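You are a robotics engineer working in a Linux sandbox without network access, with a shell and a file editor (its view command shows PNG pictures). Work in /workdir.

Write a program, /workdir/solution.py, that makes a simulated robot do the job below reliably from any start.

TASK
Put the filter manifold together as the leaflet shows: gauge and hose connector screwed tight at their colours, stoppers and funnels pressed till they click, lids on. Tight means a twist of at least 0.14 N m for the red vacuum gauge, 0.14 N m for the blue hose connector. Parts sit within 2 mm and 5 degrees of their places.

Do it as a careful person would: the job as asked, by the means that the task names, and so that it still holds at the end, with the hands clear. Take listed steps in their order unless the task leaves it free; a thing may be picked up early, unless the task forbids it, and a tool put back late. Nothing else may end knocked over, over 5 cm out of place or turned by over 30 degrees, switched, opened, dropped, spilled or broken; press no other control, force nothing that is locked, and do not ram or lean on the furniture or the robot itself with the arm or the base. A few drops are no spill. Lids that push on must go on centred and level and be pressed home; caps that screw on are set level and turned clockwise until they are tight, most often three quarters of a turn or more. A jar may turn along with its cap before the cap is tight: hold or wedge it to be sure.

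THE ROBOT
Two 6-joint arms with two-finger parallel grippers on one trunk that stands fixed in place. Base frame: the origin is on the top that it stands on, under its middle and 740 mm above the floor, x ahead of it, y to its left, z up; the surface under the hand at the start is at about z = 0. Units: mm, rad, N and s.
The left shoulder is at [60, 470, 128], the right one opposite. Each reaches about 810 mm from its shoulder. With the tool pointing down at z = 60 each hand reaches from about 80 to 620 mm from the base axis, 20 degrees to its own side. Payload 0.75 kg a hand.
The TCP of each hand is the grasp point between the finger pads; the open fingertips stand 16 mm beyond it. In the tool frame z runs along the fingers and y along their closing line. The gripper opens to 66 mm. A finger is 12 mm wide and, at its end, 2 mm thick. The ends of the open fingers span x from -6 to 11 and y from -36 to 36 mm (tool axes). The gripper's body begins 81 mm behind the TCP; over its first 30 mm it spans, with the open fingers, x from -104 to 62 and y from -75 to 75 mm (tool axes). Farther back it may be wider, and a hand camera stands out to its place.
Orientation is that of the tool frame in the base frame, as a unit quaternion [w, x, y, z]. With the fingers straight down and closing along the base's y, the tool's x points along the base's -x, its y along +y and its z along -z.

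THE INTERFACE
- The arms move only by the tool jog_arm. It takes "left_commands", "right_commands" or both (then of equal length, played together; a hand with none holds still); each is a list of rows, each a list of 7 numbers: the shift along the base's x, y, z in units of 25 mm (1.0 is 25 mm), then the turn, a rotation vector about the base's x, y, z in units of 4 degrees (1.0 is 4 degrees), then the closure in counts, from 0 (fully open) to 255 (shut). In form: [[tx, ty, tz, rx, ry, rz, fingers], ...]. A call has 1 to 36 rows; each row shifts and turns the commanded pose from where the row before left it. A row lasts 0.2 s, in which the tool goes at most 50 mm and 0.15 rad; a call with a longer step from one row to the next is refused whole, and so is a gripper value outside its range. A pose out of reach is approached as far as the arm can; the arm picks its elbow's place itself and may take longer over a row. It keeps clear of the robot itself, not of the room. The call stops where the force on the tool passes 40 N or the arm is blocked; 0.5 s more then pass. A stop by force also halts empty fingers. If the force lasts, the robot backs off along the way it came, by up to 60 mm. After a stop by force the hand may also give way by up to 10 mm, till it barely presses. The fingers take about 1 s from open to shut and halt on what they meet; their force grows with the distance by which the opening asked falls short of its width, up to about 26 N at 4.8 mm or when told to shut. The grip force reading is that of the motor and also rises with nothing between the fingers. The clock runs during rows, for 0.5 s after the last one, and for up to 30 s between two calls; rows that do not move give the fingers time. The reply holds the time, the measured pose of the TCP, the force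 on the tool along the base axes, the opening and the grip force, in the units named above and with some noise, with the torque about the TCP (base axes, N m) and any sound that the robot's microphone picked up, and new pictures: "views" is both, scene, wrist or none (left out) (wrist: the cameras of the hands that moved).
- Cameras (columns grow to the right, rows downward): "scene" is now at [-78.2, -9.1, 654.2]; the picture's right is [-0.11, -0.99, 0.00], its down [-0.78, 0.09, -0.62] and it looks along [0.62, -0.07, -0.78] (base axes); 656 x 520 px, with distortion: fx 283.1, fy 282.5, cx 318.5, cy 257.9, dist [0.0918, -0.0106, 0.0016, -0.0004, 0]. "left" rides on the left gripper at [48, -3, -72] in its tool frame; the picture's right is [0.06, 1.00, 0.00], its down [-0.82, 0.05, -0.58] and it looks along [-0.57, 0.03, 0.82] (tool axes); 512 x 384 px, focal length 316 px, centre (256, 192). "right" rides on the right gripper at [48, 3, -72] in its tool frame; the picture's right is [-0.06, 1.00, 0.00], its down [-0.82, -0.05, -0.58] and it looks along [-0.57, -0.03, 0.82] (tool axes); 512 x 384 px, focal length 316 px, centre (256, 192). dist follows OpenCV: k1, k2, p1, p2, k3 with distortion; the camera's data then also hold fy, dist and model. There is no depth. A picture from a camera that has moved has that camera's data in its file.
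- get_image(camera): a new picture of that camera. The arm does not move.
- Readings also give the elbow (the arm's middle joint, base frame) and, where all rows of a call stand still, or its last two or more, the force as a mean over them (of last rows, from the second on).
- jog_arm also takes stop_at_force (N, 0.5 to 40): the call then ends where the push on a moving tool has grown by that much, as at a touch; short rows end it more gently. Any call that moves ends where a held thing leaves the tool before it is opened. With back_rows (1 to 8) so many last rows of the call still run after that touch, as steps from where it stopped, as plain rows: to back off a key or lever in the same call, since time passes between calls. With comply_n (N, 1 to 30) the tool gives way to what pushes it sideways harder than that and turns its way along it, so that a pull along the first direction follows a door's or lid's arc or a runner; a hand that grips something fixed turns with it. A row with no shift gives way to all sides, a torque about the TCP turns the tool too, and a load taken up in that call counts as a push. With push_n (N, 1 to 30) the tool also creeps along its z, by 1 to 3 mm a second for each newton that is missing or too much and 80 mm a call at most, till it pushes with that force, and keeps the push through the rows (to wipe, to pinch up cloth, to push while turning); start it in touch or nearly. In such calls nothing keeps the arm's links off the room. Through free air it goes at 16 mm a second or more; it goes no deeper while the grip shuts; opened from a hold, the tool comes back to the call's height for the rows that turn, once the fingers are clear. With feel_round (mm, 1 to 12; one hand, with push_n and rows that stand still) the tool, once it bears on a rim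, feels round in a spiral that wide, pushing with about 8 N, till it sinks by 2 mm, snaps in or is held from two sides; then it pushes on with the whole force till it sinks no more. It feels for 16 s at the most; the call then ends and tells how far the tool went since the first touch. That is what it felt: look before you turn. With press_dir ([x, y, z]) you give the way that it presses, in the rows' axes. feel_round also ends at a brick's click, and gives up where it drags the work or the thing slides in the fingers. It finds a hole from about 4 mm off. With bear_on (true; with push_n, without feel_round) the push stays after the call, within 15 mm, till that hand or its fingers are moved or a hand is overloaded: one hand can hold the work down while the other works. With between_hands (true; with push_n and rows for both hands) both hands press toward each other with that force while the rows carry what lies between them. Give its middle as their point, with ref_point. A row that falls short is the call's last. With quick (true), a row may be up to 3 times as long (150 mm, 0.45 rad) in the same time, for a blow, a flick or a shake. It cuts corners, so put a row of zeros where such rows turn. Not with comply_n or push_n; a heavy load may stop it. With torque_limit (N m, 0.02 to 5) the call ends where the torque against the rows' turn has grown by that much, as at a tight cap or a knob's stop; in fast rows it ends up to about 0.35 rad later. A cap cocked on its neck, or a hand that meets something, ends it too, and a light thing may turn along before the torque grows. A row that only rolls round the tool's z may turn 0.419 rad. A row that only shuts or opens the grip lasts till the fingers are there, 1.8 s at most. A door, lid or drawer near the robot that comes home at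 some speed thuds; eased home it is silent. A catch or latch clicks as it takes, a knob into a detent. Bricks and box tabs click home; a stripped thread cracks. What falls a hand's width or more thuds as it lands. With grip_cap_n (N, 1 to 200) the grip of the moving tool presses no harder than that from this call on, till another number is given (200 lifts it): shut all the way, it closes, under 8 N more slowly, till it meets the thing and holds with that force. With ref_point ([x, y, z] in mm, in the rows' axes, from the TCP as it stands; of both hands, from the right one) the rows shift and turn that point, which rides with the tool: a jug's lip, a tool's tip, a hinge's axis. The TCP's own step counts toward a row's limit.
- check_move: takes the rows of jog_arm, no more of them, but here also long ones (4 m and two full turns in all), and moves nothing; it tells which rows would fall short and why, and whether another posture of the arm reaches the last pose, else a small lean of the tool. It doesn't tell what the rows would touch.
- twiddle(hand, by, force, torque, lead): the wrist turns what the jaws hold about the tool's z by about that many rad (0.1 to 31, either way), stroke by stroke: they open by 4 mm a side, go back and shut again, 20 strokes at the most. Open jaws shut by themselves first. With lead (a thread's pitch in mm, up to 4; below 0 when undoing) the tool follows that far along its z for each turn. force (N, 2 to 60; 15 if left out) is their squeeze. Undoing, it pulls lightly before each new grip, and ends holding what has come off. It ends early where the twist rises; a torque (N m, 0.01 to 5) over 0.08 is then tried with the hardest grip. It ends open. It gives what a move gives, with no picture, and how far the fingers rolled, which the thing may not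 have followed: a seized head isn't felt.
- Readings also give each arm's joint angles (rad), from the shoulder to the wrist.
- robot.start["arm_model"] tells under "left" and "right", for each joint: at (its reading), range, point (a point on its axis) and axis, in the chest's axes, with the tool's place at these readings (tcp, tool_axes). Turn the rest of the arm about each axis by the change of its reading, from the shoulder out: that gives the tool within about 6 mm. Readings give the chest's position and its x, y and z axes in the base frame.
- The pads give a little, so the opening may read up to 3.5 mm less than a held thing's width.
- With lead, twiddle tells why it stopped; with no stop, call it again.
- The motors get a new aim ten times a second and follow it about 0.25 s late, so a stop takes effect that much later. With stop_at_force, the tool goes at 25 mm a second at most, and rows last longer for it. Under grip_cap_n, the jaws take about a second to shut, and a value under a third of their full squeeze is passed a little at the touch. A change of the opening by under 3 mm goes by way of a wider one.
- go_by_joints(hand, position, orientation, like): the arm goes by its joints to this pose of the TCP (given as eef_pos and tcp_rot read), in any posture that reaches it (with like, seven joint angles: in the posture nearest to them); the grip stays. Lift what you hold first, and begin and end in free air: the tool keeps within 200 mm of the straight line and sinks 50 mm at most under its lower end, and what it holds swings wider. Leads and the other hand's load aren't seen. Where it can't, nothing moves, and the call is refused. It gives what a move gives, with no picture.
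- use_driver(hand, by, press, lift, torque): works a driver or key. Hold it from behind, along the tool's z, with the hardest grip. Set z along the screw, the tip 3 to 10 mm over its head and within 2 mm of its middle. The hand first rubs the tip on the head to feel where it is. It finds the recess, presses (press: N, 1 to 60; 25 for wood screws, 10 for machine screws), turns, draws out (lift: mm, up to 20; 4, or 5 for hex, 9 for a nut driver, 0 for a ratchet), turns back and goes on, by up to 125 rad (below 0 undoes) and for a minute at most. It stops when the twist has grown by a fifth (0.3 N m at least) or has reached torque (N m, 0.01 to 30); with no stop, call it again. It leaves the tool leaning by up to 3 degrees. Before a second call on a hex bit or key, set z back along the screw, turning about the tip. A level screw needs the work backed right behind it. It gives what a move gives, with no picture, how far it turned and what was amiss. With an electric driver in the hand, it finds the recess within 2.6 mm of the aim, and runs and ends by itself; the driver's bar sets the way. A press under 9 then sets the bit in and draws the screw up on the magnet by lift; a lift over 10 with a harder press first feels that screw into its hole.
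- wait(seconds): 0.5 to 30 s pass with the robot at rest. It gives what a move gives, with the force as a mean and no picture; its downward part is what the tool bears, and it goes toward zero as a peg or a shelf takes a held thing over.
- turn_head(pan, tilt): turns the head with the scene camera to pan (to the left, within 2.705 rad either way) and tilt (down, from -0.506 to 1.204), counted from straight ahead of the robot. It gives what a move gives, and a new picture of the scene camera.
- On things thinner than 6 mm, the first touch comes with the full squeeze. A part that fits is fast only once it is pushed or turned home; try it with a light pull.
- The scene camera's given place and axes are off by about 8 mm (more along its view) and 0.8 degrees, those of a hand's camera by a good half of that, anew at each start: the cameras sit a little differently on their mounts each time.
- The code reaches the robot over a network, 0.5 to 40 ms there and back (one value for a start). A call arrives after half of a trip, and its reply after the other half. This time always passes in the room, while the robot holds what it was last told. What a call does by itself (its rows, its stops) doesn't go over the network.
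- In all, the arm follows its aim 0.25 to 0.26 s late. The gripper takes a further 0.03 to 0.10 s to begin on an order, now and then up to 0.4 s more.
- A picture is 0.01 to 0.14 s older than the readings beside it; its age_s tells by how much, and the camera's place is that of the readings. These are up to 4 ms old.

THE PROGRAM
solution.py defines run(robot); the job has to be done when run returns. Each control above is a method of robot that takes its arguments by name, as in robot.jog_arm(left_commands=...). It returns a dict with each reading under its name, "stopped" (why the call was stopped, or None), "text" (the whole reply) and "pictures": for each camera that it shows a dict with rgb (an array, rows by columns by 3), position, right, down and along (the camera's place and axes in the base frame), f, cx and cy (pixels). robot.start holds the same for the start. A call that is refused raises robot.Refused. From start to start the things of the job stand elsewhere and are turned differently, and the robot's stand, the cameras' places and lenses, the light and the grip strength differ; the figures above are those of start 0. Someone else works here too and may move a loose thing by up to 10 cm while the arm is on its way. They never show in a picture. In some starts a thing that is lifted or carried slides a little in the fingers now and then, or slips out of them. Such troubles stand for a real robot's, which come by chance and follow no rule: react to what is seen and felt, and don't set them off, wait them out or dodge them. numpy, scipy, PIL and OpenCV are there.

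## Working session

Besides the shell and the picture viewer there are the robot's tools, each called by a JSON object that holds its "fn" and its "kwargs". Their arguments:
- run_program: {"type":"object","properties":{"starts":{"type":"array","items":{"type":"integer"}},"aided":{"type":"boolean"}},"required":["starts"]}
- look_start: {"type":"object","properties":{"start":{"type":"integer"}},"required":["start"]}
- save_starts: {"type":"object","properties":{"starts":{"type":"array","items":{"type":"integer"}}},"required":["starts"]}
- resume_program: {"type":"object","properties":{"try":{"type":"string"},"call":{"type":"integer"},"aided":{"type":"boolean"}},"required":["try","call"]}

Start 0 reads:
clock: 0.0
left_eef_pos: [322.0, 148.2, 274.4]
left_tcp_rot: [-0.004, 0.0, 1.0, 0.005]
left_ft_force: [-0.4, 0.7, 0.2]
left_torque: [-0.02, -0.04, 0.01]
left_width: 66.0
left_grasp_force: 0.1
left_joint angles: [0.887, 0.225, 0.0, 1.119, 0.0, 1.81, 0.887]
left_elbow: [137.6, 373.3, 406.1]
right_eef_pos: [330.6, -127.8, 277.0]
right_tcp_rot: [-0.004, -0.001, 1.0, -0.006]
right_ft_force: [-1.1, -0.8, -0.6]
right_torque: [-0.01, 0.0, -0.01]
right_width: 66.1
right_grasp_force: 0.1
right_joint angles: [0.901, 0.319, 0.0, 0.972, 0.0, 1.864, 0.899]
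right_elbow: [158.0, -351.1, 392.6]
chest position: [-0.1, -0.1, 128.0]
chest axes: [[1.0, 0.0004, 0.0], [-0.0004, 1.0, 0.0], [0.0, 0.0, 1.0]]
head pan, tilt: [-0.11, 0.895]
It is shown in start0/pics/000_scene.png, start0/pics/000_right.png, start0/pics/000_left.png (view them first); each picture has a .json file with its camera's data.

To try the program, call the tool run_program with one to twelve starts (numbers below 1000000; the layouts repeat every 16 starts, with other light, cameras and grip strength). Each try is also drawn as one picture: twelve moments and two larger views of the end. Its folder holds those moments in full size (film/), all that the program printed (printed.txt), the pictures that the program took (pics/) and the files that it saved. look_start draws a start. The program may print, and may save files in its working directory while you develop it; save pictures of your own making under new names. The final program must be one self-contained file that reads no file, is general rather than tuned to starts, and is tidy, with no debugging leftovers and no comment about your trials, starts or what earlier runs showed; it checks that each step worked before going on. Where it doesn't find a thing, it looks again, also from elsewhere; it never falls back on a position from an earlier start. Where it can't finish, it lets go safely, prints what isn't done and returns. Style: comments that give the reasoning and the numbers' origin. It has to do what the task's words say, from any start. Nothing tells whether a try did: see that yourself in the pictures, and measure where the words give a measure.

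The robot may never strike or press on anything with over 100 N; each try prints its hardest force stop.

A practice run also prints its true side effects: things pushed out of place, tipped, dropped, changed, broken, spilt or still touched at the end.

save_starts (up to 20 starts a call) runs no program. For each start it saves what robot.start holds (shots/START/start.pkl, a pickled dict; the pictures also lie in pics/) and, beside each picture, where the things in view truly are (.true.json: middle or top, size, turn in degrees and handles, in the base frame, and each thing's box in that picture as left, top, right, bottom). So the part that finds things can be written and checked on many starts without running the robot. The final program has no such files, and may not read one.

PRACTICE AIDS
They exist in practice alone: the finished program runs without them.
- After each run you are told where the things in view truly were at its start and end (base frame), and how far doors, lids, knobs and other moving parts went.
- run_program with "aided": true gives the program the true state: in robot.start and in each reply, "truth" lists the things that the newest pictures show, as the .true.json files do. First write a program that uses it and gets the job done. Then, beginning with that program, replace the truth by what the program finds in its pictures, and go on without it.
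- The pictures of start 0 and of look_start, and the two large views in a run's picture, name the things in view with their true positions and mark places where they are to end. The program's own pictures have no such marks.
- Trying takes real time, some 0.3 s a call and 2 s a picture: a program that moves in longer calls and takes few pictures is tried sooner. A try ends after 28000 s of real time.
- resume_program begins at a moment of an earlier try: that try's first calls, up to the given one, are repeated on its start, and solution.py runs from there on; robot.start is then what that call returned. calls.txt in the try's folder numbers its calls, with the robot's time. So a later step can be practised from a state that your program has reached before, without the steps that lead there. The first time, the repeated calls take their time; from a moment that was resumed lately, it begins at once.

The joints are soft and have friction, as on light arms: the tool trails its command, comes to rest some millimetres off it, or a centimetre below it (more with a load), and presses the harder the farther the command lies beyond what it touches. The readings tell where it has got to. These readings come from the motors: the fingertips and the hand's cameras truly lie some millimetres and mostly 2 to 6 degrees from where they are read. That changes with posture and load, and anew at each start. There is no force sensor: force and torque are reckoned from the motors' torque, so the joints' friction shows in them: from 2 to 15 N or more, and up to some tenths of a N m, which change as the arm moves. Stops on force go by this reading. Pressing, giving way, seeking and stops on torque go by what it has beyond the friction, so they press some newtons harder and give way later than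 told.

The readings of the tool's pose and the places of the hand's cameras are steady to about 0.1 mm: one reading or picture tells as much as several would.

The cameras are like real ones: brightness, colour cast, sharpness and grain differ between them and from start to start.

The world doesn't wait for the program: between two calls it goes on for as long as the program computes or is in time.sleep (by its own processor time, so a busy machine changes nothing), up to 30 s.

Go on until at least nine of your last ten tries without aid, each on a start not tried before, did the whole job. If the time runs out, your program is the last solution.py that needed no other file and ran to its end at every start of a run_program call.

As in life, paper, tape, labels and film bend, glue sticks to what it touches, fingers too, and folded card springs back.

```bash
cd /workdir; ls -laR . | head -50; for f in start0/pics/*.json; do echo $f; cat $f; echo; done; nproc; python3 -V; python3 -c "import cv2, scipy, numpy; print(cv2.__version__, scipy.__version__, numpy.__version__)"
```

```text
.:
total 16
drwxr-xr-x  4 agent agent 4096 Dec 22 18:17 .
drwxr-xr-x 22 root  root  4096 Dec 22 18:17 ..
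drwxr-xr-x  2 agent agent 4096 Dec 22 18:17 pics
drwxr-xr-x  3 agent agent 4096 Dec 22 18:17 start0

./pics:
total 8
drwxr-xr-x 2 agent agent 4096 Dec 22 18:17 .
drwxr-xr-x 4 agent agent 4096 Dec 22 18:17 ..

./start0:
total 12
drwxr-xr-x 3 agent agent 4096 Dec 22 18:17 .
drwxr-xr-x 4 agent agent 4096 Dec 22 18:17 ..
drwxr-xr-x 2 agent agent 4096 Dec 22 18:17 pics

./start0/pics:
total 948
drwxr-xr-x 2 agent agent   4096 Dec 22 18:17 .
drwxr-xr-x 3 agent agent   4096 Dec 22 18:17 ..
-rw-r--r-- 1 agent agent    195 Jan  1  1970 000_left.json
-rw-r--r-- 1 agent agent 251942 Jan  1  1970 000_left.png
-rw-r--r-- 1 agent agent    198 Jan  1  1970 000_right.json
-rw-r--r-- 1 agent agent 269207 Jan  1  1970 000_right.png
-rw-r--r-- 1 agent agent    273 Jan  1  1970 000_scene.json
-rw-r--r-- 1 agent agent 422705 Jan  1  1970 000_scene.png
start0/pics/000_left.json
{"position": [274.5, 144.9, 345.3], "right": [-0.0595, 0.9981, 0.0115], "down": [0.8213, 0.0425, 0.5689], "along": [0.5674, 0.0433, -0.8223], "f": 315.8, "cx": 256.0, "cy": 192.0, "age_s": 0.102}
start0/pics/000_right.json
{"position": [282.5, -124.4, 348.8], "right": [0.0595, 0.9981, -0.0112], "down": [0.8214, -0.0425, 0.5687], "along": [0.5672, -0.0431, -0.8224], "f": 315.8, "cx": 256.0, "cy": 192.0, "age_s": 0.081}
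start0/pics/000_scene.json
{"position": [-78.2, -9.1, 654.2], "right": [-0.1096, -0.994, 0.0], "down": [-0.7762, 0.0856, -0.6247], "along": [0.6209, -0.0685, -0.7809], "f": 283.1, "cx": 318.5, "cy": 257.9, "fy": 282.5, "dist": [0.0918, -0.0106, 0.0016, -0.0004, 0], "model": "radial", "age_s": 0.091}
2
Python 3.13.15
4.12.0 1.16.1 2.3.5
```

View /workdir/start0/pics/000_scene.png

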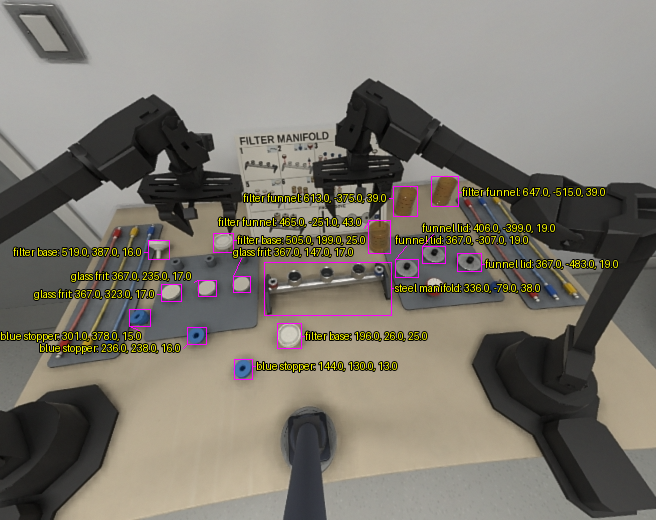

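View /workdir/start0/pics/000_right.png

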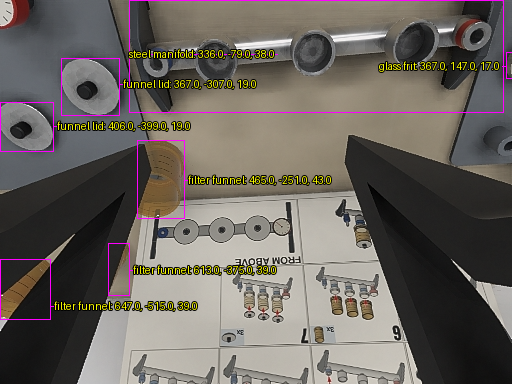

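View /workdir/start0/pics/000_left.png

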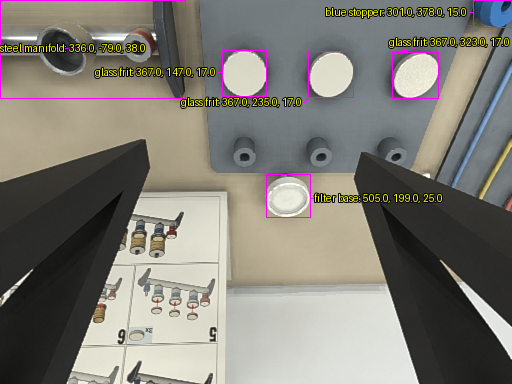

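{"fn": "save_starts", "kwargs": {"starts": [0,1,2,3,4,5,6,7,8,9,10,11,12,13,14,15]}}

```text
shots/0: start.pkl, pics/000_scene.true.json, pics/000_right.true.json, pics/000_left.true.json
shots/1: start.pkl, pics/000_scene.true.json, pics/000_right.true.json, pics/000_left.true.json
shots/2: start.pkl, pics/000_scene.true.json, pics/000_right.true.json, pics/000_left.true.json
shots/3: start.pkl, pics/000_scene.true.json, pics/000_right.true.json, pics/000_left.true.json
shots/4: start.pkl, pics/000_scene.true.json, pics/000_right.true.json, pics/000_left.true.json
shots/5: start.pkl, pics/000_scene.true.json, pics/000_right.true.json, pics/000_left.true.json
shots/6: start.pkl, pics/000_scene.true.json, pics/000_right.true.json, pics/000_left.true.json
shots/7: start.pkl, pics/000_scene.true.json, pics/000_right.true.json, pics/000_left.true.json
shots/8: start.pkl, pics/000_scene.true.json, pics/000_right.true.json, pics/000_left.true.json
shots/9: start.pkl, pics/000_scene.true.json, pics/000_right.true.json, pics/000_left.true.json
shots/10: start.pkl, pics/000_scene.true.json, pics/000_right.true.json, pics/000_left.true.json
shots/11: start.pkl, pics/000_scene.true.json, pics/000_right.true.json, pics/000_left.true.json
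shots/12: start.pkl, pics/000_scene.true.json, pics/000_right.true.json, pics/000_left.true.json
shots/13: start.pkl, pics/000_scene.true.json, pics/000_right.true.json, pics/000_left.true.json
shots/14: start.pkl, pics/000_scene.true.json, pics/000_right.true.json, pics/000_left.true.json
shots/15: start.pkl, pics/000_scene.true.json, pics/000_right.true.json, pics/000_left.true.json
```

{"fn": "look_start", "kwargs": {"start": 1}}

```text
clock: 0.0
left_eef_pos: [327.0, 137.9, 238.9]
left_tcp_rot: [-0.004, 0.0, 1.0, 0.004]
left_ft_force: [0.0, 0.3, 0.6]
left_torque: [0.0, 0.02, 0.0]
left_width: 65.8
left_grasp_force: 0.0
left_joint angles: [0.894, 0.244, 0.0, 1.215, 0.0, 1.696, 0.894]
left_elbow: [141.0, 368.0, 405.0]
right_eef_pos: [330.8, -126.4, 279.1]
right_tcp_rot: [-0.003, -0.001, 1.0, -0.004]
right_ft_force: [-0.8, -0.2, -0.9]
right_torque: [0.0, -0.01, 0.01]
right_width: 66.0
right_grasp_force: 0.1
right_joint angles: [0.902, 0.325, 0.0, 0.958, 0.0, 1.871, 0.901]
right_elbow: [154.5, -351.4, 393.3]
chest position: [0.1, -0.0, 128.0]
chest axes: [[1.0, 0.0, 0.0], [0.0, 1.0, 0.0], [0.0, 0.0, 1.0]]
head pan, tilt: [-0.169, 0.85]
pictures: runs/002_start1/pics/000_scene.png, runs/002_start1/pics/000_right.png, runs/002_start1/pics/000_left.png
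```

```bash
cd /workdir; ls shots/0 shots/0/pics; cat shots/0/pics/000_scene.true.json; echo; cat shots/0/pics/000_right.true.json; python3 -c "
import pickle
d=pickle.load(open('shots/0/start.pkl','rb'))
for k,v in d.items():
    if k=='pictures':
        for c,p in v.items(): print(c,{a:(b if a!='rgb' else b.shape) for a,b in p.items()})
    else: print(k,':',v)
"
```

```text
shots/0:
pics
start.pkl

shots/0/pics:
000_left.json
000_left.png
000_left.true.json
000_right.json
000_right.png
000_right.true.json
000_scene.json
000_scene.png
000_scene.true.json
{"time_s": 0.0, "things": [{"name": "steel manifold", "centre": [336.0, -79.0, 38.0], "size": [322.0, 120.0, 75.0], "yaw": -89.0, "tilt": 0, "foot_top_z": [0.0, 75.0], "box": [264, 262, 391, 315]}, {"name": "filter base", "centre": [519.0, 387.0, 16.0], "size": [52.0, 52.0, 50.0], "yaw": 92.0, "tilt": 60, "foot_top_z": [-22.0, 54.0], "box": [148, 240, 169, 259]}, {"name": "glass frit", "centre": [367.0, 323.0, 17.0], "size": [44.0, 44.0, 9.0], "yaw": -90.0, "tilt": 0, "foot_top_z": [12.0, 21.0], "box": [161, 284, 181, 301]}, {"name": "funnel lid", "centre": [367.0, -307.0, 19.0], "size": [60.0, 60.0, 25.0], "yaw": -90.0, "tilt": 0, "foot_top_z": [6.0, 31.0], "box": [395, 259, 418, 277]}, {"name": "filter base", "centre": [505.0, 199.0, 25.0], "size": [52.0, 52.0, 50.0], "yaw": -52.0, "tilt": 0, "foot_top_z": [0.0, 51.0], "box": [213, 233, 233, 252]}, {"name": "glass frit", "centre": [367.0, 235.0, 17.0], "size": [44.0, 44.0, 9.0], "yaw": -90.0, "tilt": 0, "foot_top_z": [12.0, 21.0], "box": [198, 280, 216, 296]}, {"name": "funnel lid", "centre": [406.0, -399.0, 19.0], "size": [60.0, 60.0, 25.0], "yaw": 123.0, "tilt": 0, "foot_top_z": [6.0, 31.0], "box": [422, 246, 445, 263]}, {"name": "filter base", "centre": [196.0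, 26.0, 25.0], "size": [52.0, 52.0, 50.0], "yaw": -180.0, "tilt": 0, "foot_top_z": [0.0, 51.0], "box": [277, 323, 301, 348]}, {"name": "glass frit", "centre": [367.0, 147.0, 17.0], "size": [44.0, 44.0, 9.0], "yaw": -90.0, "tilt": 0, "foot_top_z": [12.0, 21.0], "box": [233, 276, 250, 292]}, {"name": "funnel lid", "centre": [367.0, -483.0, 19.0], "size": [60.0, 60.0, 25.0], "yaw": -90.0, "tilt": 0, "foot_top_z": [6.0, 31.0], "box": [457, 253, 481, 271]}, {"name": "blue stopper", "centre": [301.0, 378.0, 15.0], "size": [36.0, 36.0, 25.0], "yaw": -84.0, "tilt": 15, "foot_top_z": [-2.0, 33.0], "box": [129, 309, 150, 326]}, {"name": "filter funnel", "centre": [465.0, -251.0, 43.0], "size": [60.0, 60.0, 78.0], "yaw": 51.0, "tilt": 10, "foot_top_z": [-2.0, 89.0], "box": [368, 220, 390, 253]}, {"name": "blue stopper", "centre": [236.0, 238.0, 16.0], "size": [36.0, 36.0, 25.0], "yaw": 36.0, "tilt": 20, "foot_top_z": [-4.0, 36.0], "box": [187, 327, 206, 344]}, {"name": "filter funnel", "centre": [613.0, -375.0, 39.0], "size": [60.0, 60.0, 78.0], "yaw": -40.0, "tilt": 0, "foot_top_z": [0.0, 78.0], "box": [393, 186, 417, 216]}, {"name": "blue stopper", "centre": [144.0, 130.0, 13.0], "size": [36.0, 36.0, 25.0], "yaw": -47.0, "tilt": 0, "foot_top_z": [0.0, 25.0], "box": [234, 359, 252, 379]}, {"name": "filter funnel", "centre": [647.0, -515.0, 39.0], "size": [60.0, 60.0, 78.0], "yaw": -58.0, "tilt": 0, "foot_top_z": [0.0, 78.0], "box": [431, 176, 458, 206]}]}
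{"time_s": 0.0, "things": [{"name": "steel manifold", "centre": [336.0, -79.0, 38.0], "size": [322.0, 120.0, 75.0], "yaw": -89.0, "tilt": 0, "foot_top_z": [0.0, 75.0], "box": [129, 0, 503, 112]}, {"name": "filter base", "centre": [519.0, 387.0, 16.0], "size": [52.0, 52.0, 50.0], "yaw": 92.0, "tilt": 60, "foot_top_z": [-22.0, 54.0]}, {"name": "glass frit", "centre": [367.0, 323.0, 17.0], "size": [44.0, 44.0, 9.0], "yaw": -90.0, "tilt": 0, "foot_top_z": [12.0, 21.0]}, {"name": "funnel lid", "centre": [367.0, -307.0, 19.0], "size": [60.0, 60.0, 25.0], "yaw": -90.0, "tilt": 0, "foot_top_z": [6.0, 31.0], "box": [61, 58, 119, 115]}, {"name": "filter base", "centre": [505.0, 199.0, 25.0], "size": [52.0, 52.0, 50.0], "yaw": -52.0, "tilt": 0, "foot_top_z": [0.0, 51.0]}, {"name": "glass frit", "centre": [367.0, 235.0, 17.0], "size": [44.0, 44.0, 9.0], "yaw": -90.0, "tilt": 0, "foot_top_z": [12.0, 21.0]}, {"name": "funnel lid", "centre": [406.0, -399.0, 19.0], "size": [60.0, 60.0, 25.0], "yaw": 123.0, "tilt": 0, "foot_top_z": [6.0, 31.0], "box": [0, 102, 53, 151]}, {"name": "filter base", "centre": [196.0, 26.0, 25.0], "size": [52.0, 52.0, 50.0], "yaw": -180.0, "tilt": 0, "foot_top_z": [0.0, 51.0]}, {"name": "glass frit", "centre": [367.0, 147.0, 17.0], "size": [44.0, 44.0, 9.0], "yaw": -90.0, "tilt": 0, "foot_top_z": [12.0, 21.0], "box": [506, 52, 512, 78]}, {"name": "funnel lid", "centre": [367.0, -483.0, 19.0], "size": [60.0, 60.0, 25.0], "yaw": -90.0, "tilt": 0, "foot_top_z": [6.0, 31.0]}, {"name": "blue stopper", "centre": [301.0, 378.0, 15.0], "size": [36.0, 36.0, 25.0], "yaw": -84.0, "tilt": 15, "foot_top_z": [-2.0, 33.0]}, {"name": "filter funnel", "centre": [465.0, -251.0, 43.0], "size": [60.0, 60.0, 78.0], "yaw": 51.0, "tilt": 10, "foot_top_z": [-2.0, 89.0], "box": [137,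 140, 184, 218]}, {"name": "blue stopper", "centre": [236.0, 238.0, 16.0], "size": [36.0, 36.0, 25.0], "yaw": 36.0, "tilt": 20, "foot_top_z": [-4.0, 36.0]}, {"name": "filter funnel", "centre": [613.0, -375.0, 39.0], "size": [60.0, 60.0, 78.0], "yaw": -40.0, "tilt": 0, "foot_top_z": [0.0, 78.0], "box": [108, 243, 129, 295]}, {"name": "blue stopper", "centre": [144.0, 130.0, 13.0], "size": [36.0, 36.0, 25.0], "yaw": -47.0, "tilt": 0, "foot_top_z": [0.0, 25.0]}, {"name": "filter funnel", "centre": [647.0, -515.0, 39.0], "size": [60.0, 60.0, 78.0], "yaw": -58.0, "tilt": 0, "foot_top_z": [0.0, 78.0], "box": [0, 259, 50, 319]}]}stopped : None
text : clock: 0.0
left_eef_pos: [322.0, 148.2, 274.4]
left_tcp_rot: [-0.004, 0.0, 1.0, 0.005]
left_ft_force: [-0.4, 0.7, 0.2]
left_torque: [-0.02, -0.04, 0.01]
left_width: 66.0
left_grasp_force: 0.1
left_joint angles: [0.887, 0.225, 0.0, 1.119, 0.0, 1.81, 0.887]
left_elbow: [137.6, 373.3, 406.1]
right_eef_pos: [330.6, -127.8, 277.0]
right_tcp_rot: [-0.004, -0.001, 1.0, -0.006]
right_ft_force: [-1.1, -0.8, -0.6]
right_torque: [-0.01, 0.0, -0.01]
right_width: 66.1
right_grasp_force: 0.1
right_joint angles: [0.901, 0.319, 0.0, 0.972, 0.0, 1.864, 0.899]
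right_elbow: [158.0, -351.1, 392.6]
chest position: [-0.1, -0.1, 128.0]
chest axes: [[1.0, 0.0004, 0.0], [-0.0004, 1.0, 0.0], [0.0, 0.0, 1.0]]
head pan, tilt: [-0.11, 0.895]
clock : 0.0
left_eef_pos : [322.0, 148.2, 274.4]
left_tcp_rot : [-0.004, 0.0, 1.0, 0.005]
left_ft_force : [-0.4, 0.7, 0.2]
left_torque : [-0.02, -0.04, 0.01]
left_width : 66.0
left_grasp_force : 0.1
left_joint angles : [0.887, 0.225, 0.0, 1.119, 0.0, 1.81, 0.887]
left_elbow : [137.6, 373.3, 406.1]
right_eef_pos : [330.6, -127.8, 277.0]
right_tcp_rot : [-0.004, -0.001, 1.0, -0.006]
right_ft_force : [-1.1, -0.8, -0.6]
right_torque : [-0.01, 0.0, -0.01]
right_width : 66.1
right_grasp_force : 0.1
right_joint angles : [0.901, 0.319, 0.0, 0.972, 0.0, 1.864, 0.899]
right_elbow : [158.0, -351.1, 392.6]
chest position : [-0.1, -0.1, 128.0]
chest axes : [[1.0, 0.0004, 0.0], [-0.0004, 1.0, 0.0], [0.0, 0.0, 1.0]]
head pan, tilt : [-0.11, 0.895]
scene {'position': array([-78.2,  -9.1, 654.2]), 'right': array([-0.1096, -0.994 ,  0.    ]), 'down': array([-0.7762,  0.0856, -0.6247]), 'along': array([ 0.6209, -0.0685, -0.7809]), 'f': 283.1, 'cx': 318.5, 'cy': 257.9, 'fy': 282.5, 'dist': array([ 0.0918, -0.0106,  0.0016, -0.0004,  0.    ]), 'model': 'radial', 'age_s': 0.091, 'rgb': (520, 656, 3)}
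right {'position': array([ 282.5, -124.4,  348.8]), 'right': array([ 0.0595,  0.9981, -0.0112]), 'down': array([ 0.8214, -0.0425,  0.5687]), 'along': array([ 0.5672, -0.0431, -0.8224]), 'f': 315.8, 'cx': 256.0, 'cy': 192.0, 'age_s': 0.081, 'rgb': (384, 512, 3)}
left {'position': array([274.5, 144.9, 345.3]), 'right': array([-0.0595,  0.9981,  0.0115]), 'down': array([0.8213, 0.0425, 0.5689]), 'along': array([ 0.5674,  0.0433, -0.8223]), 'f': 315.8, 'cx': 256.0, 'cy': 192.0, 'age_s': 0.102, 'rgb': (384, 512, 3)}
arm_model : {'left': {'at': [0.88698, 0.22567, 0.0, 1.11945, 0.00087, 1.80991, 0.88663], 'range': [[-3.05433, 3.05433], [-1.81514, 1.22173], [0.0, 0.0], [0.03491, 3.10669], [-3.05433, 3.05433], [-1.8326, 2.19911], [-3.05433, 3.05433]], 'point': [[60.0, 470.0, -48.0], [60.0, 470.0, 0.0], [60.0, 470.0, 0.0], [139.1, 373.0, 279.1], [262.3, 221.9, 323.8], [323.8, 146.3, 346.2], [322.9, 147.4, 241.5]], 'axis': [[0.0, 0.0, -1.0], [0.7751, 0.6318, 0.0], [0.0, 0.0, 0.0], [0.7751, 0.6318, 0.0], [-0.6158, 0.7555, -0.2237], [0.7752, 0.6317, -0.0008], [0.0091, -0.0099, 0.9999]], 'slides': [False, False, False, False, False, False, False], 'tcp': [322.1, 148.3, 146.5], 'tool_axes': [[-1.0, -0.0004, 0.0083], [-0.0003, 1.0, 0.0099], [-0.0083, 0.0099, -0.9999]]}, 'right': {'at': [0.90146, 0.31957, 0.0, 0.97267, 0.0, 1.86401, 0.89972], 'range': [[-3.05433, 3.05433], [-1.81514, 1.22173], [0.0, 0.0], [0.03491, 3.10669], [-3.05433, 3.05433], [-1.8326, 2.19911], [-3.05433, 3.05433]], 'point': [[60.0, -470.0, -48.0], [60.0, -470.0, 0.0], [60.0, -470.0, 0.0], [153.6, -351.7, 266.1], [272.9, -200.9, 321.1], [332.5, -125.5, 348.6], [331.6, -126.8, 243.9]], 'axis': [[0.0, 0.0, 1.0], [-0.7842, 0.6205, 0.0], [0.0, 0.0, 0.0], [-0.7842, 0.6205, 0.0], [0.5966, 0.754, 0.2749], [-0.7842, 0.6205,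 0.0001], [-0.0092, -0.0116, -0.9999]], 'slides': [False, False, False, False, False, False, False], 'tcp': [330.8, -127.9, 148.9], 'tool_axes': [[-1.0, -0.0009, 0.0085], [-0.001, 0.9999, -0.0116], [-0.0084, -0.0116, -0.9999]]}}
```

View /workdir/runs/002_start1/pics/000_scene.png

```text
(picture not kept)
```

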